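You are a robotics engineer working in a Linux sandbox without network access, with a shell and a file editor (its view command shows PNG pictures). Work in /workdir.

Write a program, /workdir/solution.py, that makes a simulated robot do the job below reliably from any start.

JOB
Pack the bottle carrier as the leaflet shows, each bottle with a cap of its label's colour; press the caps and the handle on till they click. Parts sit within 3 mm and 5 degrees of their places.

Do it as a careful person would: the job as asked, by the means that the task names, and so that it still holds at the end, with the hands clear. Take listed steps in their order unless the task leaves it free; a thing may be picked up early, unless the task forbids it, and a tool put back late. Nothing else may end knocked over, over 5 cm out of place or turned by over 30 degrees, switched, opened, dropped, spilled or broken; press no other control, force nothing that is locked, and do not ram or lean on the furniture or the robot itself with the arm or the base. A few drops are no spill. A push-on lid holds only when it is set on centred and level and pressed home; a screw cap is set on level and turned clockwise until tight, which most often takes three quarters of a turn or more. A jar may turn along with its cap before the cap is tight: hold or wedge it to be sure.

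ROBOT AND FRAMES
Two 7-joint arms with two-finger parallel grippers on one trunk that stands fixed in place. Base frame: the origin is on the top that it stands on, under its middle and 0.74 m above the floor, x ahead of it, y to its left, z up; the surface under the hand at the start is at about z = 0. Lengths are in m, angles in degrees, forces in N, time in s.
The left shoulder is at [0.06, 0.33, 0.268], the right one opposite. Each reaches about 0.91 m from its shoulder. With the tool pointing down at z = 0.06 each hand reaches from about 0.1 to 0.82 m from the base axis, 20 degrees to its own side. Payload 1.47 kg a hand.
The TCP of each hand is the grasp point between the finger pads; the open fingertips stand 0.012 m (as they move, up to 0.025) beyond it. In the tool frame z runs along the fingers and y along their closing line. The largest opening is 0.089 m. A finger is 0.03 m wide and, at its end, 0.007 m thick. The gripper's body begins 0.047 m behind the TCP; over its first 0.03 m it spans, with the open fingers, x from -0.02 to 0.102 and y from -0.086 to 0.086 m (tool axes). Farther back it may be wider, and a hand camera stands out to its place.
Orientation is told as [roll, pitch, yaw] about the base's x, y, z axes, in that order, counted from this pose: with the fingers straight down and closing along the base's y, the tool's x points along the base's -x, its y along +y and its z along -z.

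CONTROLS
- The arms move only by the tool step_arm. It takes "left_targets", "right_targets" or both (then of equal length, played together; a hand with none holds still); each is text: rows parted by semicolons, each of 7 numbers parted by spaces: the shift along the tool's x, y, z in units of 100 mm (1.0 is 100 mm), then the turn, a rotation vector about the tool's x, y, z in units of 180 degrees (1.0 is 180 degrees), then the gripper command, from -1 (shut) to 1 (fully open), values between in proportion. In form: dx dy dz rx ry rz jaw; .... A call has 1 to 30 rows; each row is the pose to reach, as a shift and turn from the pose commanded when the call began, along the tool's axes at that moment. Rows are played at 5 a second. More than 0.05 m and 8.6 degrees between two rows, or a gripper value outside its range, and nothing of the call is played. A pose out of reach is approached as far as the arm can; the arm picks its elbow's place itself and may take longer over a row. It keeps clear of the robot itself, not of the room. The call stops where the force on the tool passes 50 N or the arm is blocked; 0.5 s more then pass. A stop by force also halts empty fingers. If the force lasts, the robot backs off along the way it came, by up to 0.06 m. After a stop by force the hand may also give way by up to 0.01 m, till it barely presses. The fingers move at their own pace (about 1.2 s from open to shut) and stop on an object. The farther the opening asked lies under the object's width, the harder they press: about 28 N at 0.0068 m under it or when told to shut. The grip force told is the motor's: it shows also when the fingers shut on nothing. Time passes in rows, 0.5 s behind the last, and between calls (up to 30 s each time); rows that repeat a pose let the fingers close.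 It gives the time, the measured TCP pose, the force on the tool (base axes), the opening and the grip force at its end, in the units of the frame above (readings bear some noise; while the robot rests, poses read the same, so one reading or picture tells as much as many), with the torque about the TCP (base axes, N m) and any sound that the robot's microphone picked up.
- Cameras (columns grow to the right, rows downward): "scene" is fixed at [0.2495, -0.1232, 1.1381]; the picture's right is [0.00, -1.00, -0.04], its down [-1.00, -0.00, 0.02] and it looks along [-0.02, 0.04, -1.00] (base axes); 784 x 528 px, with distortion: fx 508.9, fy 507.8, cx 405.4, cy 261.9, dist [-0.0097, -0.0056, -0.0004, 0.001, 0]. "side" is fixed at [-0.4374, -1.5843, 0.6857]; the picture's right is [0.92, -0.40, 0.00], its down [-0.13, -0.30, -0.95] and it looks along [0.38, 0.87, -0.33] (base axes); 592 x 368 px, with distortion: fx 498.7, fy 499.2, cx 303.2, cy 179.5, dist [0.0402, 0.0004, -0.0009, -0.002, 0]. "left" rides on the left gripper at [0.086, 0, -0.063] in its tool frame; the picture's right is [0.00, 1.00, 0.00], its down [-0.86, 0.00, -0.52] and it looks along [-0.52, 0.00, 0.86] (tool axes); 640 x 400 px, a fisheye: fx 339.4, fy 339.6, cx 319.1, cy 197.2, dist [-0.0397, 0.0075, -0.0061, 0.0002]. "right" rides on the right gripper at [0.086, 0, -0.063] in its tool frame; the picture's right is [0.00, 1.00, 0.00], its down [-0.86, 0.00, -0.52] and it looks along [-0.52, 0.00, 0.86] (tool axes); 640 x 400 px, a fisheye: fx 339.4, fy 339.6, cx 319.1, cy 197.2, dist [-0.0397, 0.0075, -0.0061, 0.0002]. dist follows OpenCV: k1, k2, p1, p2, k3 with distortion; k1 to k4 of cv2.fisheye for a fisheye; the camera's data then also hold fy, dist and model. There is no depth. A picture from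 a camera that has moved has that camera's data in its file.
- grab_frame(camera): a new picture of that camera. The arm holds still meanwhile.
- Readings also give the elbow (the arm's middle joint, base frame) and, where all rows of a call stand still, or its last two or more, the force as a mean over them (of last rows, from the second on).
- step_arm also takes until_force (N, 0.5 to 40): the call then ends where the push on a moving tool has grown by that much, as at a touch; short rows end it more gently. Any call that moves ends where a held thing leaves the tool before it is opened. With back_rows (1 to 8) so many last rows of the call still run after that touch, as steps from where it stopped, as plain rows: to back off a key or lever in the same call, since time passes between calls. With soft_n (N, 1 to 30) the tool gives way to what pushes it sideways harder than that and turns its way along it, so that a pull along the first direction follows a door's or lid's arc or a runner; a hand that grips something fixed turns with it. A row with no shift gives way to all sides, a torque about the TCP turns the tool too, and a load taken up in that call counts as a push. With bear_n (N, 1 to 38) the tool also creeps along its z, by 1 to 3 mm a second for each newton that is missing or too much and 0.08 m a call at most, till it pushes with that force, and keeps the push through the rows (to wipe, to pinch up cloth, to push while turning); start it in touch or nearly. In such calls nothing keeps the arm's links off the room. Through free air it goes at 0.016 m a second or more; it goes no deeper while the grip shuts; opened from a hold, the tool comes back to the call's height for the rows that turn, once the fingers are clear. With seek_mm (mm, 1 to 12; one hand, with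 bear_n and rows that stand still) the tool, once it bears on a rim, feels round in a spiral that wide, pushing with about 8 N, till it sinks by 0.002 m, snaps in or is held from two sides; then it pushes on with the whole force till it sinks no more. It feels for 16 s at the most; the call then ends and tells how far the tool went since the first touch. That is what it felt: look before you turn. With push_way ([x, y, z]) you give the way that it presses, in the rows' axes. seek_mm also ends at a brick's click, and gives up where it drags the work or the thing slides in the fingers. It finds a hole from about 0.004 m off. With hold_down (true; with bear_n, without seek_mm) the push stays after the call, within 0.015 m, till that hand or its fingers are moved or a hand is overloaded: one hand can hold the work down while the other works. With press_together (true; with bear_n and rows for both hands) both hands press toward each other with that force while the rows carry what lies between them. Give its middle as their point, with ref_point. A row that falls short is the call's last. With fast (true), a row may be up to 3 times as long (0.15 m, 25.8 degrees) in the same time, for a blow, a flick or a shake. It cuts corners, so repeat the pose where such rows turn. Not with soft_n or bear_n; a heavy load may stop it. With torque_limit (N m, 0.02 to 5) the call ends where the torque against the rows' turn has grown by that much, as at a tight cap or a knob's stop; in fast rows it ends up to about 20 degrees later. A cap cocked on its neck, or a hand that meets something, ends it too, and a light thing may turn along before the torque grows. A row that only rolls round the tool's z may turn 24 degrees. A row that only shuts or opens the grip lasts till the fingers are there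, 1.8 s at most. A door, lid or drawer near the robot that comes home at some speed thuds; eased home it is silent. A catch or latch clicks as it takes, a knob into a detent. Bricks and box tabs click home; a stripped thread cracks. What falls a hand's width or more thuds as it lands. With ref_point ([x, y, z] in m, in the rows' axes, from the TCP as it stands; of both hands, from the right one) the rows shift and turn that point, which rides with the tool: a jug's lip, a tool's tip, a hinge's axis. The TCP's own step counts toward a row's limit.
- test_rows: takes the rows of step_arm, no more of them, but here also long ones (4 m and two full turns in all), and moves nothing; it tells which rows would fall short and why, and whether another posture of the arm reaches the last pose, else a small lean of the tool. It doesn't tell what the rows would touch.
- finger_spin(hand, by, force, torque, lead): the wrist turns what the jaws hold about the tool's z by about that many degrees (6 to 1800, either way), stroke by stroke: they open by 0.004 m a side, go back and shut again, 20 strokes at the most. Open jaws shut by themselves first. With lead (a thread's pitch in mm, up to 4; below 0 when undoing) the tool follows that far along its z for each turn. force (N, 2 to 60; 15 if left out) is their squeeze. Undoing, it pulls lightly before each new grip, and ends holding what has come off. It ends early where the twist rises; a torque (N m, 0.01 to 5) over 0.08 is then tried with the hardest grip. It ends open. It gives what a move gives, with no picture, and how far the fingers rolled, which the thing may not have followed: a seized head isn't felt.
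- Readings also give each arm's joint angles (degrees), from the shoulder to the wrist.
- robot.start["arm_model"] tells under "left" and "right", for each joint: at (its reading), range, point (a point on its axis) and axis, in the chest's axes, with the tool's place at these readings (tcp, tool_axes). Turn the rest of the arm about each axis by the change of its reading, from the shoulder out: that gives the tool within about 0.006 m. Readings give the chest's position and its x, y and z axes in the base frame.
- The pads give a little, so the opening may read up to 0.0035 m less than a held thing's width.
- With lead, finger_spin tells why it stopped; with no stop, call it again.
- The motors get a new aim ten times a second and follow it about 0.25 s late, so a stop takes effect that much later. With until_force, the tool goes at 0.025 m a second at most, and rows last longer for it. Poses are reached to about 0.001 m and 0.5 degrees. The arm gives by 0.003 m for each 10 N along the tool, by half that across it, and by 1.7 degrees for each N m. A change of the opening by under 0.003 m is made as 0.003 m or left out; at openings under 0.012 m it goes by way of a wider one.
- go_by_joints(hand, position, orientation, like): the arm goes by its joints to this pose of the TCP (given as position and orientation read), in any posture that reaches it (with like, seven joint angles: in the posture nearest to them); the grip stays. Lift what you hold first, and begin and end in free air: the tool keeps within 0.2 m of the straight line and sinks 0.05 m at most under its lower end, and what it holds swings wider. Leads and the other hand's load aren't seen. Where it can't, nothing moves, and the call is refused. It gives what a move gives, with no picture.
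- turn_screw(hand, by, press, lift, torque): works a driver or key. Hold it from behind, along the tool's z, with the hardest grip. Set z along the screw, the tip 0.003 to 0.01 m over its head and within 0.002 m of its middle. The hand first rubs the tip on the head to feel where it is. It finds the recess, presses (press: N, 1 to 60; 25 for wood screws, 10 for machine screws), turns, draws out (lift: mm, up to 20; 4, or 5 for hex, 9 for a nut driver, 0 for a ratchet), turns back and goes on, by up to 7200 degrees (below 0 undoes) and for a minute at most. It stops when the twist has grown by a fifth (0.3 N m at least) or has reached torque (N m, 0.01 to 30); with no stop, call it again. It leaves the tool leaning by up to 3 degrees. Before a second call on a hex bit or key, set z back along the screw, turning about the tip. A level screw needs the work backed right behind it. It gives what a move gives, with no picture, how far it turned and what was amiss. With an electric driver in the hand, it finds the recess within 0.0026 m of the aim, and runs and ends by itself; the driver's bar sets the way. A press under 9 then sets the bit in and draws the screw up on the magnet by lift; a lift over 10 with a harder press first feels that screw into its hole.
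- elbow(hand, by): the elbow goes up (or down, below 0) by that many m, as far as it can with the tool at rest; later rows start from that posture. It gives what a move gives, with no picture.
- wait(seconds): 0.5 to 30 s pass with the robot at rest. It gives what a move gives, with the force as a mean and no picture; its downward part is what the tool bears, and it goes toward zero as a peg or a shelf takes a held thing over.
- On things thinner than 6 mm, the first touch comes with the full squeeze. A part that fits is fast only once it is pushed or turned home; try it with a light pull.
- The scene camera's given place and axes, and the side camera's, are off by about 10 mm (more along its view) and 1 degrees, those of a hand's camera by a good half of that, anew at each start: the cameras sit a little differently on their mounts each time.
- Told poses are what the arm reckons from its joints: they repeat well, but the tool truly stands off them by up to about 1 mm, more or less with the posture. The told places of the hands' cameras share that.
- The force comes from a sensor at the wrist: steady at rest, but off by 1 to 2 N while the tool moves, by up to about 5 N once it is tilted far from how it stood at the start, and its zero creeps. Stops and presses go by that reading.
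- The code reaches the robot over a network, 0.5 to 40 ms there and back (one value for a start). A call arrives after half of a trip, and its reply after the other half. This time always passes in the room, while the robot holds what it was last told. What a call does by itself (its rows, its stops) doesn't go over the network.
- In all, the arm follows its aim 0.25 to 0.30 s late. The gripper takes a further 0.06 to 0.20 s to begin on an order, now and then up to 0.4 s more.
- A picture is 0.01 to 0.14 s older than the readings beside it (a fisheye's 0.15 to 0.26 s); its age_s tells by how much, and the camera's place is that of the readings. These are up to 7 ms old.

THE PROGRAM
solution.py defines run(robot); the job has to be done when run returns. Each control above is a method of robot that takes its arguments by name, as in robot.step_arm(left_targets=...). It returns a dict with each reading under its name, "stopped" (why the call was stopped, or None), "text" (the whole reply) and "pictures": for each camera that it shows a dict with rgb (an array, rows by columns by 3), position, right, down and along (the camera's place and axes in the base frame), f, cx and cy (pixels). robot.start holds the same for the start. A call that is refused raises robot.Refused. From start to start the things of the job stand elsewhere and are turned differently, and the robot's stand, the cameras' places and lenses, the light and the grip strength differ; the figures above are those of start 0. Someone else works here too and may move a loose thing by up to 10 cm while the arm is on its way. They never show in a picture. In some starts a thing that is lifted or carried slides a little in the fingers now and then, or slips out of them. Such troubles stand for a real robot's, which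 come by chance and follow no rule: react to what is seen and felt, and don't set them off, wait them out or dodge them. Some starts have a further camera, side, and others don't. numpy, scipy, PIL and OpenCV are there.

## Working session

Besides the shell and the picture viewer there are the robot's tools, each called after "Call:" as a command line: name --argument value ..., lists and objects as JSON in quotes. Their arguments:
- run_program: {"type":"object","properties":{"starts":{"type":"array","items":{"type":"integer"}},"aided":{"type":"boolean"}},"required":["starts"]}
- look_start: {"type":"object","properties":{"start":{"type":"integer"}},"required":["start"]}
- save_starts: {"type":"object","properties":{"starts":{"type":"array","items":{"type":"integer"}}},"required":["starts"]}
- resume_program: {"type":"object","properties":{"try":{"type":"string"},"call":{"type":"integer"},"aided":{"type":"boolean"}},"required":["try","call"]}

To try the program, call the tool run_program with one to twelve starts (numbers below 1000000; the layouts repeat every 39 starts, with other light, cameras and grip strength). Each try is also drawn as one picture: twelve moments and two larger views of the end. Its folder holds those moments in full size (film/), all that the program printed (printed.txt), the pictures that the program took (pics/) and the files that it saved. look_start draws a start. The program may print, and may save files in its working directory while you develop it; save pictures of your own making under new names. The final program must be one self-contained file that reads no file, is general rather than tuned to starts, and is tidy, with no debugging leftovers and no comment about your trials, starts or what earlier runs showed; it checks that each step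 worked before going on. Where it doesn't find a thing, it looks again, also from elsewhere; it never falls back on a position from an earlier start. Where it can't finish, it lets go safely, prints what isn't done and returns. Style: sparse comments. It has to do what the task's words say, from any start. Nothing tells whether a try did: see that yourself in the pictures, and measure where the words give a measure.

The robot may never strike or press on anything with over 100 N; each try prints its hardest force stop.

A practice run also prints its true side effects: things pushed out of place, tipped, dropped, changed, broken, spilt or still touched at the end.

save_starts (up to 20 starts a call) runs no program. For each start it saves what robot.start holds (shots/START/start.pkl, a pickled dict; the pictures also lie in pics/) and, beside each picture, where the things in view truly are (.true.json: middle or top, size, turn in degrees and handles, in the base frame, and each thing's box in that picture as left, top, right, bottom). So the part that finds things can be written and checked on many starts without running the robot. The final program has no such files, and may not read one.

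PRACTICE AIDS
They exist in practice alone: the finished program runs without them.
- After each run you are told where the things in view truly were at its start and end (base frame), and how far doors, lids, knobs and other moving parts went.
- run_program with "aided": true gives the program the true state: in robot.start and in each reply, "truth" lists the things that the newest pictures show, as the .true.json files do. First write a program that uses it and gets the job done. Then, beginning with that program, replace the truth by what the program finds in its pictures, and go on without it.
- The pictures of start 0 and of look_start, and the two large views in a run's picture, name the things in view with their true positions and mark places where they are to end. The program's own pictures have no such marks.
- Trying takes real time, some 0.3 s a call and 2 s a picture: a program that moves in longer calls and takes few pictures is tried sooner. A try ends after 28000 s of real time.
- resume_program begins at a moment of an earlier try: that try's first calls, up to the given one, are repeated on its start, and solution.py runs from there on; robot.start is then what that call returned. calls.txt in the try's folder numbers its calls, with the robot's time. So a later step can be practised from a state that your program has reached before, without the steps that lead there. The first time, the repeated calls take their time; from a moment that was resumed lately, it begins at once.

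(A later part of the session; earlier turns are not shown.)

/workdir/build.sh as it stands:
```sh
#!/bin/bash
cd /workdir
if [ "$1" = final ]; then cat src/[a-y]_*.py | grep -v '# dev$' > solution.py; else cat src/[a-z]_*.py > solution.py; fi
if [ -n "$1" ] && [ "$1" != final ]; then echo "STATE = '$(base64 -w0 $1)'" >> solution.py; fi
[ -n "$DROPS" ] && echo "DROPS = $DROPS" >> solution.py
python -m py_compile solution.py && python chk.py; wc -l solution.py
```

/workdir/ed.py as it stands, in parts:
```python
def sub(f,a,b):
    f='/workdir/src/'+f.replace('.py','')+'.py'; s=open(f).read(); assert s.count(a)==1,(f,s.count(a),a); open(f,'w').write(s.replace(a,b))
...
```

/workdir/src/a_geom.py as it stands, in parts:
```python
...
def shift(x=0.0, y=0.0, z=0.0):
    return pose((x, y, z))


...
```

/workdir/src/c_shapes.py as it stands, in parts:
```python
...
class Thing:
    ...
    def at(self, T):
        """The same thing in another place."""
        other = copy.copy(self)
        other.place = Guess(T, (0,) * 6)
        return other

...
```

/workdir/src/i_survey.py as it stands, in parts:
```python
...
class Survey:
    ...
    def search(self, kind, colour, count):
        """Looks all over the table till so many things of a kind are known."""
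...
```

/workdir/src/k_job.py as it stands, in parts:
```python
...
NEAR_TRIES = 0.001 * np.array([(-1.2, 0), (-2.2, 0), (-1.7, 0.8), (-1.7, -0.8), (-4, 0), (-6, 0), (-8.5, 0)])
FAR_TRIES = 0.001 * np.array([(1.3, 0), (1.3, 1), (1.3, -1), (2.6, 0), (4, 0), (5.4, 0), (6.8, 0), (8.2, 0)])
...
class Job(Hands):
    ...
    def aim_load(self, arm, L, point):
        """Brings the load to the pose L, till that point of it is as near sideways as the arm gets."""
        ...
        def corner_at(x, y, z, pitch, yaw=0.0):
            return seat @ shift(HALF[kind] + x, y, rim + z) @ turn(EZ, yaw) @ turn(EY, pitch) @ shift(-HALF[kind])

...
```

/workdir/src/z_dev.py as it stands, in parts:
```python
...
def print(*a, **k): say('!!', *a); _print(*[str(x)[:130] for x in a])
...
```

```bash
cd /workdir && cat src/k_job.py
```

```text
# ---------------------------------------------------------------- the job

ENTRY = {"long": RIM - FLOOR, "short": RIM - FLOOR, "bottle": RIM - FLOOR, "cap": 0.125 - CAP_SEAT,
         "handle": PEG - HANDLE_SEAT}  # how far above its seat a part first meets the carrier
NEAR_TRIES = 0.001 * np.array([(-1.2, 0), (-2.2, 0), (-1.7, 0.8), (-1.7, -0.8), (-4, 0), (-6, 0), (-8.5, 0)])
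FAR_TRIES = 0.001 * np.array([(1.3, 0), (1.3, 1), (1.3, -1), (2.6, 0), (4, 0), (5.4, 0), (6.8, 0), (8.2, 0)])
SPIRAL = np.r_[[0 * EZ], 0.001 * circle(4), 0.002 * circle(8)]


def steps_for(order):
    """Each part with its seat in the carrier's frame, in the leaflet's order."""
    cells = [(colour, shift(CELL_X * (i - 1), y, FLOOR)) for i, colour in enumerate(order) for y in both(CELL_Y)]
    return ([Thing("long", T=shift(z=FLOOR))] + [Thing("short", T=planar(x, 0, 90, FLOOR)) for x in both(CELL_Y)]
            + [Thing("bottle", colour, T) for colour, T in cells]
            + [Thing("cap", colour, T @ shift(z=CAP_SEAT)) for colour, T in cells]
            + [Thing("handle", T=shift(z=HANDLE_SEAT))])


class Stuck(Exception):
    """The job cannot go on."""


class Job(Hands):
    unsure = None  # the arm that has yet to press the last part home
    fell_at = None

    def lookouts(self, arm, room, T):
        """Poses near T from which the hand's camera has the carrier in view past the load, the best first."""
        carrier, ahead = self.world.one("carrier"), np.cross(EZ, T[:3, 1])

        def worth(P):
            shot = arm.preview(P)
            others = self.world.around(shot, arm.load, carrier)
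            seen = min(sight_of(shot, carrier, others)[0], len(outline_of(shot, carrier, others)[0]) / 400, 0.6)
            clear = np.isfinite(room.strain(P)) and room.free([P], arm.gap, arm.load) > 0.015
            if arm.load.kind in HALF:
                behind = 9 * end_line(shot, arm.load, np.linspace(-0.012, 0.012, 9))
                seen -= 0.25 * in_the_way(shot, self.world.around(shot)[1:], behind).any()
            return seen * clear - apart(P, T)[0]

        aside = {"handle": both(0.075), "long": both(0.075), "short": (0, *both(0.1))}.get(arm.load.kind, [0])
        offsets = itertools.product((0, -0.04, -0.08, -0.12, 0.04), aside, (0, 0.04))
        return sorted((shift(*(x * ahead + y * T[:3, 1] + z * EZ)) @ T for x, y, z in offsets), key=worth, reverse=True)

    def go_to_seat(self, arm, step):
        """Brings the part close over its seat; gives the seat as the hand's camera measures it there."""
        world, kind = self.world, step.kind
        for _ in range(4):
            carrier = self.need("carrier")[0]
            room, before = world.room(arm.hand), carrier.T
            for _, way in itertools.islice(self.ways_to_seat(room, kind, before @ step.T, inv(arm.load.T)), 6):
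                if path := self.plan(arm, room, self.lookouts(arm, room, way[0])[0], way):
                    break
            else:
                raise Trouble(f"the {step} cannot be brought to its seat")
            arm.travel(path, room)
            local = min(copies(kind, step.T), key=lambda F: apart(before @ F, way[1] @ arm.load.T)[1])
            shot = arm.look()
            self.check_load(arm, shot)
            if not world.follow(shot, carrier, arm.load):
                world.forget(carrier)
            elif apart(carrier.T, before)[0] < 0.012:
                break
        else:
            raise Trouble("the carrier was not found where it was looked for")
        over = shift(z=ENTRY[kind] + (0.014 if kind in ("bottle", "handle") else 0.022)) @ carrier.T @ local @ inv(arm.load.T)
        corks = [self.cork_in(arm, shot, carrier.T, local)] if kind == "cap" else []
        arm.move(pose((*over[:2, 3], arm.aim[2, 3]), over[:3, :3]))
        arm.way = way
        arm.lower(over)
        shot = arm.look()
        self.check_load(arm, shot)
        C = measure(shot, carrier, world.around(shot, arm.load, carrier), 0.0012, 0.4)
        carrier.place.T = planar(*C[:2, 3], yaw_of(C))
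        if kind == "cap":
            local = next((F for F in [self.cork_in(arm, shot, C, local), *corks] if F is not None), None)
            if local is None:
                raise Trouble(f"the top of the {step.colour} bottle is not to be seen")
        return C @ local

    @staticmethod
    def cork_in(arm, shot, C, local):
        """A cap's seat in the frame of the carrier at C, as the cork of its bottle shows it; None if it does not."""
        bottle = Thing("bottle", T=C @ local @ shift(z=-CAP_SEAT), parts=shape("bottle")[-1:])
        try:
            return inv(C) @ measure(shot, bottle, [fingers_in(shot), arm.load], 0.0015, 0) @ shift(z=CAP_SEAT)
        except Trouble:
            return None

    def height(self, arm, seat, point=(0, 0, 0)):
        """How far a point of the load is above the level of its seat."""
        return apply(inv(seat) @ arm.pose @ arm.load.T, point)[2]

    def aim_load(self, arm, L, point):
        """Brings the load to the pose L, till that point of it is as near sideways as the arm gets."""
        T = L @ inv(arm.load.T)
        for _ in range(3):
            arm.line(T)
            miss = apply(inv(L) @ arm.pose @ arm.load.T, point) - point
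            if abs(miss[1]) < 0.0003:
                break
            T = shift(*L[:3, 1] * -miss[1]) @ T

    def gauge_on_rim(self, arm, seat):
        """Rests each end of a divider on the rim beside its groove, which shows how it hangs in the fingers.

        Tells whether it hung level enough for that to be sure."""
        kind, lows = arm.load.kind, []
        rim, held, span = seat @ shift(0, 0.02 if kind == "long" else 0.006, ENTRY[kind]), inv(arm.load.T), HALF[kind] - 0.009
        up = self.height(arm, rim)
        arm.line(rim @ shift(z=up) @ held)
        for end in (-1, 1):
            arm.line(rim @ shift(end * 0.009, 0, up) @ held)
            free = arm.wrench  # dev
            if not arm.feel(rim @ shift(end * 0.009, 0, -0.014) @ held, 2, 0.002):
                raise Trouble(f"the {arm.load} did not meet the rim")
            self.note("rim", end * 0.001, arm, seat, end * span * EX, free)  # dev
            lows.append(self.height(arm, rim, end * span * EX))
            up = self.height(arm, rim) + 0.007
            arm.line(rim @ shift(end * 0.009, 0, up) @ held)
        arm.line(rim @ shift(z=up) @ held)
        pads = pads_on(arm.load)
        slope = (lows[1] - lows[0]) / (2 * span)
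        sunk = np.mean(lows) + slope * pads[0, 3]
        arm.load.place.T = arm.load.T @ pads @ shift(z=-sunk) @ turn(EY, np.degrees(slope)) @ inv(pads)
        arm.load.place.T = by_end(arm.load, arm.sighting)
        return abs(slope) < 0.05

    def slot_in(self, arm, seat):
        """Sets one corner of a divider in its groove, then the other, and lowers it."""
        if not any(self.gauge_on_rim(arm, seat) for _ in range(3)):
            raise Trouble(f"the {arm.load} does not hang level")
        kind, held = arm.load.kind, inv(arm.load.T)
        near, rim = HALF[kind] * EX, ENTRY[kind]
        tilt = np.degrees(0.0035 / HALF[kind])

        def corner_at(x, y, z, pitch, yaw=0.0):
            return seat @ shift(HALF[kind] + x, y, rim + z) @ turn(EZ, yaw) @ turn(EY, pitch) @ shift(-HALF[kind])

        def sinks(depth):
            free = arm.wrench
            arm.line(shift(z=-depth) @ arm.aim)
            self.note("peck", depth, arm, seat, near * (1 if depth < 0.0062 else -1), free)  # dev
            met = (arm.wrench - free)[2] > 1.8 or (arm.wrench - free)[3:] @ seat[:3, 1] > 0.16
            if met:
                arm.line(shift(z=depth) @ arm.aim)
            return not met

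        for x, y in NEAR_TRIES:
            self.aim_load(arm, corner_at(x, y, 0.002, tilt), near)
            if sinks(0.006):
                break
        else:
            raise Trouble(f"the {arm.load} did not find its groove")
        y = apply(inv(seat) @ arm.pose @ arm.load.T, near)[1]
        for misses, (x, side) in enumerate(FAR_TRIES + (x, 0)):
            yaw = np.degrees((y - side) / 2 / HALF[kind])
            arm.line(corner_at(x, y, -0.004, tilt, yaw) @ held)
            if sinks(0.0065):
                break
        else:
            raise Trouble(f"the {arm.load} did not find its second groove")
        free = arm.wrench
        arm.line(corner_at(x - 0.0004, y, -0.009, 0, yaw) @ held)
        self.note("level", 0, arm, seat, -near, free)  # dev
        if misses and (arm.wrench - free)[3:] @ seat[:3, 1] > 0.17:
            raise Trouble(f"the {arm.load} turned in the fingers")
        low = corner_at(x - 0.0004, y, LET_GO[kind] - rim, 0, yaw) @ held
        for wide in (0.0012, 0.0018, 0.0025, 0.0025):
            touched = arm.feel(low, 4, 0.003)
            self.note("down", wide, arm, seat, 0 * EX)  # dev
            if not touched or arm.pose[2, 3] < low[2, 3] + 0.004:
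                return
            pressed = pose((*low[:2, 3], arm.pose[2, 3] - 0.004), low[:3, :3])
            arm.play([shift(*wide * d) @ pressed for d in circle(10)] + [pressed])
            self.note("wig", wide, arm, seat, 0 * EX)  # dev
        raise Trouble(f"the {arm.load} sticks")

    def push_in(self, arm, seat, tries):
        """Feels for the opening, and lowers the part till it rests within reach of its seat."""
        kind, held = arm.load.kind, inv(arm.load.T)
        arm.line(shift(z=ENTRY[kind] + 0.003) @ seat @ held)
        miss = (arm.pose @ arm.load.T - seat)[:3, 3] * (1, 1, 0)
        for offset in SPIRAL[:tries]:
            here = shift(*offset - miss) @ seat
            arm.line(shift(z=ENTRY[kind] + 0.003) @ here @ held)
            free = arm.wrench  # dev
            if not arm.feel(shift(z=ENTRY[kind] - 0.007) @ here @ held, 3.5, 0.0015):
                arm.feel(shift(z=-0.003) @ here @ held, 5, 0.004)
            self.note("push", offset[0], arm, seat, 0 * EX, free)  # dev
            if self.height(arm, seat) < ENTRY[kind] / 2:
                return
            arm.line(pose((*arm.aim[:2, 3], (shift(z=ENTRY[kind] + 0.003) @ here @ held)[2, 3]), arm.aim[:3, :3]))
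        raise Trouble(f"the {arm.load} did not go in")

    def press(self, arm, point, force):
        """Presses on a point of the carrier's frame with the fingertips; gives how far above it they stopped."""
        world = self.world
        at, room = apply(world.one("carrier").T, point), world.room(arm.hand)
        arm.opening, ways = 0.0, []
        for yaw, pitch in itertools.product(range(0, 360, 15), (0, -15, 15, 30)):
            T = planar(*at[:2], yaw, at[2] + 0.006) @ FLIP @ turn(EY, pitch) @ shift(-0.013 * np.sign(-pitch), 0, -tip(0))
            ways.append(way_down(T, OVER - at[2] + 0.01))
        for _, way in itertools.islice(room.visits(ways, 0.0), 6):
            if path := self.plan(arm, room, way[0], way[1:]):
                break
        else:
            raise Trouble("the fingertips cannot get there")
        arm.travel(path, room)
        arm.grip(0)
        arm.way = way
        arm.feel(way[1], force, 0.01) or arm.feel(shift(z=-0.012 - 0.0007 * force) @ way[1], force, 0.0015)
        height = arm.pose[2, 3] - way[1][2, 3] + 0.006
        arm.back_out()
        return height

    def press_home(self, arm, step):
        """Presses on a part in its seat till it is home, as its height or its click tells."""
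        kind, snaps = step.kind, arm.snaps
        top = apply(step.T, ({"long": 0.012, "short": 0.025}.get(kind, 0), 0, HEIGHT[kind]))
        for force in (38, 40, 40) if kind in ("cap", "handle") else (8, 15, 25):
            height = self.press(arm, top, force)
            self.note("height", height, arm)  # dev
            if arm.snaps > snaps or -0.001 < height < (0.0032 if kind == "cap" else 0.005):
                return True
            if height < 0:
                return False
        raise Stuck(f"the {step} stays {1000 * height:.0f} mm too high")

    def pack(self, step, attempt):
        kind = step.kind
        arm = next((arm for arm in self.arms.values() if arm.load), None) or self.fetch(step)
        seat = self.go_to_seat(arm, step)
        snaps = arm.snaps
        if kind in HALF:
            self.slot_in(arm, seat)
        else:
            self.push_in(arm, seat, 13 if attempt else 5)
        if kind in ("cap", "handle") and arm.snaps == snaps:
            arm.feel(shift(z=-0.014) @ arm.aim, 17, 0.001)
        self.check_grip(arm)
        self.unsure = None if kind == "bottle" or (kind == "cap" and arm.snaps > snaps) else arm
        self.world.packed.append(step)
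        self.let_go(arm)

    def recover(self, step):
        """After a mishap: backs the hands out, and notes a part that has left the fingers."""
        for arm in self.arms.values():
            if arm.load:
                arm.grip(0)
            if arm.load and not arm.holds(arm.load.width):
                self.fell_at, arm.load = (arm.pose @ arm.load.T)[:3, 3], None
                print(f"{step}: it fell")
                seats = [apply(carrier.T, step.T[:3, 3]) for carrier in self.world.all("carrier")]
                if any(np.linalg.norm((self.fell_at - seat)[:2]) < 0.012 for seat in seats):
                    self.world.packed.append(step)
                    self.unsure = arm
                else:
                    self.world.leave(step)
            arm.back_out()

    def try_step(self, step, attempt):
        """Carries a step on from wherever it stands."""
        world = self.world
        if attempt:
            self.recover(step)
        for arm in self.arms.values():
            if arm.load and (arm.load.was or attempt % 3 == 0):
                arm.failures += 1.5
                self.set_down(arm)
        if step not in world.packed:
            if self.fell_at is not None:
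                point, self.fell_at = self.fell_at * (1, 1, 0), None
                self.view(point, 0.4)
                self.search(step.kind, step.colour, world.due[step.kind, step.colour])
            self.pack(step, attempt)
        if self.unsure and not self.press_home(self.unsure, step):
            world.packed.remove(step)
            world.leave(step)
            self.fell_at = apply(world.one("carrier").T, step.T[:3, 3])
            raise Trouble("it is not in its seat")
        self.unsure = self.fell_at = None

    def do(self, step):
        for attempt in range(9):
            try:
                return self.try_step(step, attempt)
            except Trouble as trouble:
                print(f"{step}: {trouble}")
        raise Stuck(f"the {step} could not be packed")

    def stand_clear(self):
        """Sets down whatever is still held and takes both arms aside."""
        for arm in self.arms.values():
            for action in (arm.back_out, lambda: arm.load and self.set_down(arm), lambda: self.park(arm)):
                try:
                    action()
                except Trouble as trouble:
                    print(trouble)

    def work(self):
        steps = steps_for(COLOURS)
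        try:
            self.prepare()
            steps = steps_for(self.order or COLOURS)
            del steps[:len(self.world.packed)]  # dev
            while steps:
                self.do(steps[0])
                steps.pop(0)
        except (Trouble, Stuck) as trouble:
            print(f"Stopped: {trouble}")
        self.stand_clear()
        print("Not done: " + ", ".join(map(str, steps)) if steps else "The carrier is packed.")


def run(robot):
    Job(robot).work()
```

```bash
cd /workdir && cat src/j_hands.py src/g_arm.py
```

```text
# ---------------------------------------------------------------- picking parts up and setting them down

CAP_SEAT, HANDLE_SEAT = 0.1024, 0.1677
SLIDES = ((0, 0, 0), (0, -0.005, 0), (0, -0.01, 0), (0.004, 0, 0), (-0.004, 0, 0), (-0.008, 0, 0), (0.004, -0.005, 0),
          (0, 0, 4), (0, 0, -4), (0, 0, 9), (0, 0, -9))  # ahead, up and swing of a part in the fingers
LET_GO = {"long": 0.036, "short": 0.005}  # how far above its seat a divider is released


def measure(shot, thing, others, side, degrees):
    """The place of a thing in a close picture, which has to show it about where it is expected."""
    trial = thing.at(thing.T)
    share, length = fit([(shot, trial, others)], [resting(trial, side, degrees, 0.0006, 0.05)], (10, 5, 2.5))[0]
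    if share < 0.25 or length < 15:
        raise Trouble(f"the {thing} is not where it was")
    return trial.T


def pads_on(load):
    """Where the fingers press on their load, in its frame: y along their closing line, z up as it was picked."""
    R = rests_of(load.kind)[load.was].T[:3, :3].T
    return pose(apply(inv(load.T), (0, 0, tip(load.width) - 0.01)), R)


class Hands(Survey):
    def ways_to_seat(self, room, kind, seat, G):
        low = shift(z=LET_GO.get(kind, 0)) @ seat
        ways = [way_down(F @ G, OVER - low[2, 3]) for F in copies(kind, low)]
        return room.visits(ways, GRIP[kind].width + 0.008 * (kind not in HALF))

    def choose_hold(self, things, step, direct):
        """Yields an arm, a part, a hold and the way to it; if direct, such that the part can go to its seat."""
        kind, seat, ways = step.kind, self.world.one("carrier").T @ step.T, {}
        room, holds = functools.cache(self.world.room), {t: list(holds_for(kind, t.tipped)) for t in things}

        @functools.cache
        def putting(hand, i):
            G = list(holds_for(kind, 0))[i].G
            return next(self.ways_to_seat(room(hand), kind, seat, G), (np.inf,))[0]

        def taking(option):
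            hand, thing, i = option
            onward, hold = putting(hand, i) if direct else 0, holds[thing][i]
            if not np.isfinite(onward):
                return np.inf
            found = room(hand, thing).visits([way_to_take(thing.at(F), hold.approach) for F in copies(kind, thing.T)], hold.width + OPEN)
            cost, first = next(found, (np.inf, None))
            ways[option] = itertools.chain([first], (way for _, way in itertools.islice(found, 1)))
            return cost + onward

        options = [(hold.cost + 0.3 * arm.parked + arm.failures, (arm.hand, thing, i)) for arm in self.arms.values()
                   for thing in things if not (direct and thing.tipped) for i, hold in enumerate(holds[thing])]
        for _, (hand, thing, i) in cheapest(options, taking):
            for way in ways[hand, thing, i]:
                yield self.arms[hand], thing, holds[thing][i], way, direct

    def go_over(self, step):
        """Brings a hand over a part for this step; gives the arm, the part, the hold and whether it is direct."""
        world = self.world
        for _ in range(5):
            self.need("carrier")
            things = self.need(step.kind, step.colour)
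            choices = (itertools.islice(self.choose_hold(things, step, direct), 12) for direct in (True, False))
            for arm, thing, hold, way, direct in itertools.chain.from_iterable(choices):
                room, arm.opening = world.room(arm.hand), hold.width + OPEN
                if path := self.plan(arm, room, way[0], way[1:]):
                    break
            else:
                for thing in things:
                    self.checked = []
                    self.view(thing.middle, 0.35)
                    if thing not in self.checked:
                        world.forget(thing)
                raise Trouble(f"no hand can take the {step}")
            before, loose, self.checked = thing.at(way[1] @ inv(hold.approach)), list(world.things), []
            in_view = not thing.tipped and sight_of(arm.preview(way[0]), thing, [])[0] > 0.97
            if not in_view:
                self.view(thing.middle, 0.3, [arm.hand])
                if not (path := self.plan(arm, room, way[0], way[1:])):
                    continue
            arm.travel(path, room)
            if in_view:
                self.look(arm)
            source = thing if thing in loose else world.source_of(thing)
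            if source not in self.checked:
                world.forget(source)
                continue
            poses = [F for t in world.supply(step.kind, step.colour) for F in copies(step.kind, t.T)]
            near = [F for F in poses if apart(F, before.T)[0] < 0.02 and apart(F, before.T)[1] < 20]
            if near:
                thing = thing.at(min(near, key=lambda F: apart(F, before.T)[1]))
                way = way_to_take(thing, hold.approach)
                if next(world.room(arm.hand, thing).visits([way], arm.opening), None):
                    arm.way = way
                    return arm, thing, hold, direct
        raise Trouble(f"the {step} was not found where it was looked for")

    def take(self, step):
        """Lifts a part for this step; gives the arm and whether it can go straight on to the seat."""
        world, kind = self.world, step.kind
        arm, thing, hold, direct = self.go_over(step)
        back = unit(arm.way[0][:3, 3] - arm.way[1][:3, 3])
        arm.move(arm.way[0])
        arm.lower(shift(*0.04 * back) @ arm.way[1])
        T = thing.T
        if not thing.tipped:
            shot = arm.look()
            others = world.beside(thing) + [fingers_in(shot)]
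            T = measure(shot, thing, others, 0.003, 0 if thing.colour else 2)
            if kind in HALF:
                T = by_end(thing.at(T), sight_end(shot, thing.at(T), others))
        there = T @ hold.approach
        arm.move(shift(*0.025 * back) @ there)
        if thing.tipped and kind != "bottle" and arm.feel(shift(z=-0.001) @ there, 3, 0.005):
            arm.line(shift(z=0.0005) @ arm.pose)
        else:
            arm.lower(there)
        arm.grip(0)
        if not arm.holds(hold.width):
            arm.grip(hold.width + OPEN)
            world.forget(world.source_of(thing))
            raise Trouble(f"the fingers did not close on the {step}")
        held = from_vec(to_vec(inv(arm.pose) @ there) * (1, 0, 1, 0, 1, 0)) @ inv(hold.G)
        arm.load, arm.sighting = Thing(kind, step.colour, held, hand=arm.hand), None
        arm.load.width, arm.load.was = hold.width, thing.tipped
        world.lift(thing)
        arm.back_out()
        self.check_grip(arm)
        return arm, direct

    @staticmethod
    def check_grip(arm):
        if not arm.holds(arm.load.width):
            raise Trouble(f"the {arm.load} left the fingers")

    def check_load(self, arm, shot):
        """Measures how the part lies in the fingers, where it may have slid down or swung."""
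        self.check_grip(arm)
        load, tried = arm.load, []
        if load.kind in HALF and load.was < 2:
            if not load.was and (sighting := sight_end(shot, load, self.world.around(shot))) is not None:
                self.note("end", apply(inv(load.T), by_end(load, sighting)[:3, 3])[0], arm)  # dev
                arm.sighting, load.place.T = sighting, by_end(load, sighting)
            return
        loose = 0.05 if load.kind == "cap" else 1  # a cap is too small to show its distance, and too light to swing
        pads = pads_on(load)
        for x, z, swing in SLIDES:
            trial = load.at(load.T)
            trial.place.expect((0.003 * loose, 0.0004, 0.003, 0.3, 2 * loose, 0.1), pads)
            trial.place.T = load.T @ pads @ shift(x * loose, 0, z) @ turn(EY, swing * loose) @ inv(pads)
            share, _ = fit([(shot, trial, self.world.around(shot))], [trial.place], (8, 4, 2.5))[0]
            tried.append((share - 2 * apart(trial.T, load.T)[0], trial))
        share, best = max(tried, key=lambda t: t[0])
        if share > 0.3:
            arm.load = best
        return share  # dev

    def let_go(self, arm, wider=0.008):
        arm.grip(arm.load.width + wider)
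        arm.load = None
        arm.back_out()

    def free_spots(self, room, size):
        """Yields (cost, spot) for places on the table with room for a part of that size."""
        spots = np.array(list(itertools.product(np.arange(0.15, 0.7, 0.035), np.arange(-0.7, 0.71, 0.035), [0])))
        on_top = table_in(self.overview)
        spots = spots[np.all([on_top(spots + d) for d in 0.12 * circle(8)], 0)]
        cloud = room.cloud[::5] * (1, 1, 0)
        space = np.array([spacing(cloud, spot) for spot in spots]) - size / 2
        costs = 4 * ramp(space, 0.1, 0.02) + 2 * np.linalg.norm(spots - (0.45, 0, 0), axis=1)
        return [(costs[i], spots[i]) for i in np.argsort(costs) if space[i] > 0.02][:40]

    def set_down(self, arm):
        """Sets the load on a free spot; one that had fallen a quarter turn nearer to standing, if the hand can."""
        world, load, room = self.world, arm.load, self.world.room(arm.hand)

        def onward(way):
            part = load.at(way[1] @ load.T)
            holds = list(holds_for(part.kind, part.tipped))[:20]
            ways = [way_to_take(part, hold.approach) for hold in holds]
            return next(room.visits(ways, holds[0].width + OPEN, [hold.cost for hold in holds]), (9,))[0]

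        for tipped in sorted({max(load.was - 1, 0), load.was}):
            rest = rests_of(load.kind)[tipped].T
            spots = self.free_spots(room, np.ptp(load.cloud, axis=0).max())
            ways = [way_down(planar(x, y, yaw) @ rest @ inv(load.T), OVER) for _, (x, y, _) in spots for yaw in range(0, 360, 30)]
            visits = room.visits(ways, load.width + OPEN, [cost for cost, _ in spots for _ in range(12)])
            for _, way in itertools.islice(cheapest(itertools.islice(visits, 60), onward), 10):
                if path := self.plan(arm, room, way[0], way[1:]):
                    arm.travel(path, room)
                    self.check_load(arm, arm.look())
                    spot, arm.way = way[1] @ load.T, way
                    low = spot @ inv(arm.load.T)
                    arm.feel(shift(z=0.012) @ low, 3) or arm.feel(shift(z=-0.004) @ low, 3, 0.002)
                    self.check_grip(arm)
                    world.leave(load, spot)
                    return self.let_go(arm, OPEN)
        raise Trouble(f"there is no place to set the {load} down")

    def fetch(self, step):
        """Gives the arm that holds this step's part, ready for its seat; stands it up or moves it first if need be."""
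        for _ in range(7):
            arm, direct = self.take(step)
            if direct:
                return arm
            self.set_down(arm)
        raise Trouble(f"the {step} could not be taken in a way that suits its seat")


# ---------------------------------------------------------------- moving an arm

DETOURS = ((0.7, 0.25), (0.7, 0.3), (0.5, 0.25), (0.6, 0.33), (0.4, 0.25), (0.45, 0.4), (0.3, 0.25), (0.3, 0.42),
           (0.3, 0.54), (0.2, 0.6))  # greatest radius and least height of a swing round the shoulder


def straight(A, B, step=0.04):
    far, turned = apart(A, B)
    n = int(max(1, np.ceil(far / step), np.ceil(turned / 7.5)))
    return [blend(A, B, (i + 1) / n) for i in range(n)]


class Trouble(Exception):
    """A step did not go as planned."""


class Arm:
    def __init__(self, robot, hand):
        self.robot, self.hand, self.reply = robot, hand, robot.start
        self.aim, self.opening = self.pose, self.gap
        self.mount = Guess(np.eye(4), (0.004, 0.004, 0.009, 0.5, 0.5, 0.5))
        self.load = self.sighting = self.way = self.other = None
        self.parked = False
        self.snaps = self.failures = 0
        self.sense = np.sign(np.array(robot.start["arm_model"][hand]["axis"])[:, 2])

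    @property
    def pose(self):
        return read_pose(self.reply, self.hand)

    @property
    def gap(self):
        return self.reply[self.hand + "_finger_gap"]

    @property
    def joints(self):
        return np.array(self.reply[self.hand + "_joint angles"])

    @property
    def wrench(self):
        return np.r_[self.reply[self.hand + "_wrist_force"], self.reply[self.hand + "_wrist_torque"]]

    @property
    def bearing(self):
        """Where the tool is aimed, with the wrist's turn counted on the side that its joint is on."""
        b = bearing(self.hand, self.aim)
        b[3] += 360 * np.round((self.sense[6] * self.joints[6] - b[3]) / 360)
        return b

    def call(self, control, **arguments):
        try:
            return getattr(self.robot, control)(**arguments)
        except self.robot.Refused as refusal:
            raise Trouble(f"{control} was refused: {refusal}")

    def rows(self, path):
        jaw = np.clip(self.opening / 0.0444 - 1, -1, 1)
        moves = [to_vec(inv(self.aim) @ T) for T in path]
        for last, v in zip(moves, moves[1:]):
            if np.linalg.norm(v[3:] - last[3:]) > np.pi:  # past half a turn, keep turning the same way
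                v[3:] -= 2 * np.pi * unit(v[3:])
        text = "; ".join(" ".join(f"{x:.5f}" for x in (*v[:3] * 10, *v[3:] / np.pi, jaw)) for v in moves)
        return {self.hand + "_targets": text}

    def play(self, path, **options):
        """Runs along the poses; tells whether a touch ended it."""
        self.parked = False
        for first in range(0, len(path), 30):
            part = path[first:first + 30]
            self.reply = self.call("step_arm", **self.rows(part), **options)
            self.snaps += any(sound in str(self.reply.get("heard")) for sound in ("snap", "click"))
            stopped = self.reply["stopped"]
            if stopped and "row's line" in stopped:
                ends = [self.aim] + part
                line = [blend(A, B, s) for A, B in zip(ends, ends[1:]) for s in np.linspace(0, 1, 81)]
                self.aim = min(line, key=lambda T, p=self.pose[:3, 3]: np.linalg.norm(T[:3, 3] - p))
                return True
            if stopped:
                self.aim = self.pose
                raise Trouble(f"the {self.hand} arm stopped: {stopped}")
            self.aim = part[-1]
        return False

    def line(self, T, step=0.04, **options):
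        return self.play(straight(self.aim, T, step), **options)

    def arrive(self):
        """In free air the hand has to be where it is aimed."""
        wanted = self.aim
        for _ in range(2):
            far, turned = apart(self.pose, wanted)
            if far < 0.003 and turned < 1.5:
                return
            self.aim = self.pose
            self.line(wanted)
        if apart(self.pose, wanted)[0] > 0.003 or apart(self.pose, wanted)[1] > 1.5:
            self.aim = self.pose
            raise Trouble(f"the {self.hand} hand fell short")

    def move(self, T):
        self.line(T)
        self.arrive()

    def feel(self, T, force, step=0.04):
        """Turns to T where it is, then goes there gently; tells whether it touched on the way."""
        turned = pose(self.aim[:3, 3], T[:3, :3])
        if apart(self.aim, turned)[1] > 0.3:
            self.line(turned)
        self.aim = turned
        return self.line(T, step, until_force=force)

    def lower(self, T):
        if self.feel(T, 6):
            raise Trouble(f"the {self.hand} hand met something on its way down")
        self.arrive()

    def grip(self, opening):
        self.opening = opening
        self.play([self.aim])

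    def look(self):
        self.reply = self.call("wait", seconds=0.5)  # a picture is older than its readings
        picture = self.call("grab_frame", camera=self.hand)["pictures"][self.hand]
        self.shot = Shot(picture, self.mount, self.hand, self.pose, self.gap)
        return self.shot

    def preview(self, T):
        """The camera as it would stand with the tool at T."""
        shot = copy.copy(self.shot)
        shot.base, shot.gap, shot.error = T, self.gap, Guess(np.eye(4), (0,) * 6)
        return shot

    def holds(self, width):
        return max(width - 0.004, 0.002) < self.gap < width + 0.004

    def off_other(self, path):
        """How far the arm stays from the other one."""
        return spacing(np.concatenate([bones(self.hand, T) for T in path]), bones(self.other.hand, self.other.aim))

    def can_play(self, path):
        if self.off_other(path[-2:]) < APART:
            return False
        keep = np.unique(np.linspace(len(path) - 1, 0, min(len(path), 30)).round().astype(int))
        return "fall short" not in self.call("test_rows", **self.rows([path[i] for i in keep]))["text"]

    def route(self, T, room):
        """Poses that lead round the shoulder to T, clear of everything; None if there is no such way."""
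        a, b = self.bearing, bearing(self.hand, T)
        plans = [[a, b]] if min(a[0], b[0]) > 0.26 or np.abs(a - b)[[1, 3]].max() < 15 else []
        pairs = sorted(itertools.product(DETOURS, repeat=2), key=lambda pair: pair[0] != pair[1])
        for pair, lean in itertools.product(pairs, (1, 0)):
            via = [(min(max(p[0], 0.28), far), p[1], max(min(a[2], b[2]), high), p[3], lean * p[4])
                   for p, (far, high) in zip((a, b), pair)]
            plans.append([a, *np.array(via), b])
        ends = room.free([self.aim, T], self.gap, self.load)
        margin, gap = min(0.015, ends - 0.2 * abs(ends)), min(APART, 0.95 * self.off_other([self.aim]))
        off_wall = min(0.04, room.off_wall(self.aim), room.off_wall(T)) - 0.01
        for knots in plans:
            path = straight(self.aim, at_bearing(self.hand, *a))[:-1]
            for p, q in zip(knots, knots[1:]):
                d = np.abs(q - p)
                length = np.linalg.norm([d[0], np.radians(d[1]) * max(p[0], q[0]), d[2]])
                n = int(np.ceil(max(length / 0.04, np.hypot((q - p)[[1, 3]].sum(), d[4]) / 7.5, d[3] / 12)))
                path += [at_bearing(self.hand, *(p + (q - p) * (i + 1) / n)) for i in range(n)]
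            path = path[:-1] + straight(at_bearing(self.hand, *b), T)
            spans = [np.linalg.norm(limbs(self.hand, P)[0]) for P in path]
            if max(spans) > max(0.643, spans[0]) or self.off_other(path) < gap or min(map(room.off_wall, path)) < off_wall:
                continue
            if room.free(path, self.gap, self.load) >= margin:
                return path
        return None

    def travel(self, path, room):
        """Follows a route. The elbow drifts sideways in a swing, so it is raised again, more often near the wall."""
        swing = 15 if min(map(room.off_wall, path)) < 0.12 else 50
        start = self.bearing[1]
        for _, leg in itertools.groupby(path, lambda T: abs(bearing(self.hand, T)[1] - start) // swing):
            self.play(list(leg))
            if np.linalg.norm(self.reply[self.hand + "_elbow"] - bones(self.hand, self.aim)[1]) > 0.04 + 0.001 * swing:
                self.reply = self.call("elbow", hand=self.hand, by=0.3)
        self.arrive()

    def untwist(self, room):
        """Passing a straight shoulder or wrist can leave the arm in a mirrored posture with little range; undoes that."""
        if np.abs(self.joints[[2, 4]]).max() < 95:
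            return

        def cost(azimuth):
            T = at_bearing(self.hand, 0.36, azimuth, 0.42)
            return abs(azimuth - self.bearing[1]) / 200 + ramp(room.off_wall(T), 0.15, -0.05) + ramp(self.off_other([T]), 0.3, 0.1)

        azimuth = min(range(-90, 91, 15), key=cost)
        T = at_bearing(self.hand, 0.36, azimuth, 0.42)
        self.line(shift(z=max(0.38 - self.aim[2, 3], 0)) @ self.aim)
        self.reply = self.call("go_by_joints", hand=self.hand, position=T[:3, 3].tolist(), orientation=angles_of(T),
                               like=[float(self.sense[0] * azimuth), -25, 0, 110, 0, 80, 0])
        self.aim = T
        self.arrive()

    def back_out(self):
        """Leaves the work by the way it came."""
        if self.way:
            (top, low), self.way = self.way, None
            rise = top[2, 3] - self.aim[2, 3]
            if rise > 0.002:
                self.move(shift(*(top - low)[:3, 3] * rise / (top - low)[2, 3]) @ self.aim)
```

```bash
cd /workdir && cat > t52.py <<'E'
import re,glob,sys,numpy as np
rows=[]
for f in sorted(glob.glob('runs/03[0-9]_start*/log.txt')+glob.glob('runs/04*_start*/log.txt')):
    cur=None
    for l in open(f):
        m=re.search(r'(rim|peck|level) (\S+) at \[([^\]]*)\] rot \[([^\]]*)\] F \[([^\]]*)\]',l)
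        if not m: continue
        k,v=m.group(1),float(m.group(2)); at=np.array(m.group(3).split(),float); rot=np.array(m.group(4).split(),float); F=np.array(m.group(5).split(),float)
        if k=='rim' and v<0: cur=dict(f=f[5:16],rim=[],near=[],far=[]); rows.append(cur)
        if cur is None: continue
        if k=='rim': cur['rim'].append(at[1]-(20 if at[1]>13 else 6))
        if k=='peck': cur['near' if v<6.2 else 'far'].append((at[1],at[2]<61.5,F[1]))
R=[r for r in rows if r['near'] and r['far']]
print(len(R))
a=np.array([(np.mean(r['rim']),r['near'][-1][0],r['far'][0][0],len(r['near']),len(r['far'])) for r in R])
print('std',a.std(0).round(2),'corr rim/far',np.corrcoef(a[:,0],a[:,2])[0,1].round(2), 'near/far',np.corrcoef(a[:,1],a[:,2])[0,1].round(2))
print('near counts',np.bincount(a[:,3].astype(int)),'far counts',np.bincount(a[:,4].astype(int)))
for r in R:
    if len(r['far'])>1: print(r['f'],np.round(r['rim'],1),[round(x[0],1) for x in r['near']],[round(x[0],1) for x in r['far']])
ok=np.array([r['far'][-1][0] for r in R if r['far'][-1][1]]); print('far ok y',np.percentile(ok,[0,5,25,50,75,95,100]).round(2))
ok=np.array([r['near'][-1][0] for r in R]); print('near ok y',np.percentile(ok,[0,5,25,50,75,95,100]).round(2))
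E
python t52.py
```

```text
86
std [0.49 0.4  0.55 0.33 1.33] corr rim/far 0.72 near/far -0.23
near counts [ 0 82  2  2] far counts [ 0 80  1  1  1  0  0  0  3]
037_start20 [-0.2 -0.4] [np.float64(0.5)] [np.float64(-0.8), np.float64(1.0)]
037_start27 [-0.2  1. ] [np.float64(-0.4)] [np.float64(1.2), np.float64(1.5), np.float64(0.2), np.float64(1.0), np.float64(0.5), np.float64(0.8), np.float64(0.9), np.float64(1.5)]
038_start29 [-0.3 -0.9] [np.float64(0.5)] [np.float64(-0.8), np.float64(-0.8), np.float64(-2.0), np.float64(0.3)]
038_start30 [2.  1.4] [np.float64(0.2), np.float64(-0.6)] [np.float64(1.4), np.float64(2.3), np.float64(0.6)]
043_start22 [-1.2 -1.1] [np.float64(-0.6), np.float64(-0.8), np.float64(0.8)] [np.float64(-1.8), np.float64(-1.1), np.float64(-2.7), np.float64(-2.0), np.float64(-1.5), np.float64(-1.2), np.float64(-1.6), np.float64(-1.7)]
043_start22 [-1.4 -0.8] [np.float64(-0.5), np.float64(-0.1), np.float64(1.0)] [np.float64(-1.4), np.float64(-0.7), np.float64(-2.6), np.float64(-1.0), np.float64(-1.4), np.float64(-1.3), np.float64(-1.0), np.float64(-1.5)]
far ok y [-0.91 -0.69 -0.39  0.    0.26  0.79  1.13]
near ok y [-0.97 -0.54 -0.24  0.07  0.28  0.72  1.2 ]
```

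```bash
cd /workdir && cat > e.py <<'E'
from ed import *
sub('src/k_job.py','''        for x, y in NEAR_TRIES:
            self.aim_load(arm, corner_at(x, y, 0.002, tilt), near)
''','''        for x, centre in NEAR_TRIES:
            self.aim_load(arm, corner_at(x, centre, 0.002, tilt), near)
''')
sub('src/k_job.py','''        for misses, (x, side) in enumerate(FAR_TRIES + (x, 0)):
''','''        held = shift(y=(arm.aim - arm.pose)[:3, 3] @ seat[:3, 1]) @ held  # the arm stands a little off its aim
        for misses, (x, side) in enumerate(FAR_TRIES + (x, centre)):
''')
E
cat ed.py | head -20; python e.py && grep -n "def shift" -A4 src/a_geom.py && ./build.sh | tail -1 && (OMP_NUM_THREADS=1 timeout 500 python mock.py 0 33 2>&1 | tail -5 | cut -c1-200)
```

```text
def sub(f,a,b):
    f='/workdir/src/'+f.replace('.py','')+'.py'; s=open(f).read(); assert s.count(a)==1,(f,s.count(a),a); open(f,'w').write(s.replace(a,b))
def between(f,a,b,new):
    f='/workdir/src/'+f.replace('.py','')+'.py'; s=open(f).read(); assert s.count(a)==1,(f,s.count(a),a); i=s.index(a); j=s.index(b,i+len(a)) if b else len(s); open(f,'w').write(s[:i]+new+s[j:])Traceback (most recent call last):
  File "/workdir/e.py", line 2, in <module>
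    sub('src/k_job.py','''        for x, y in NEAR_TRIES:
    ~~~^^^^^^^^^^^^^^^^^^^^^^^^^^^^^^^^^^^^^^^^^^^^^^^^^^
                self.aim_load(arm, corner_at(x, y, 0.002, tilt), near)
                ^^^^^^^^^^^^^^^^^^^^^^^^^^^^^^^^^^^^^^^^^^^^^^^^^^^^^^
    ''','''        for x, centre in NEAR_TRIES:
    ^^^^^^^^^^^^^^^^^^^^^^^^^^^^^^^^^^^^^^^^^^^
                self.aim_load(arm, corner_at(x, centre, 0.002, tilt), near)
                ^^^^^^^^^^^^^^^^^^^^^^^^^^^^^^^^^^^^^^^^^^^^^^^^^^^^^^^^^^^
    ''')
    ^^^^
  File "/workdir/ed.py", line 2, in sub
    f='/workdir/src/'+f.replace('.py','')+'.py'; s=open(f).read(); assert s.count(a)==1,(f,s.count(a),a); open(f,'w').write(s.replace(a,b))
                                                   ~~~~^^^
FileNotFoundError: [Errno 2] No such file or directory: '/workdir/src/src/k_job.py'
```

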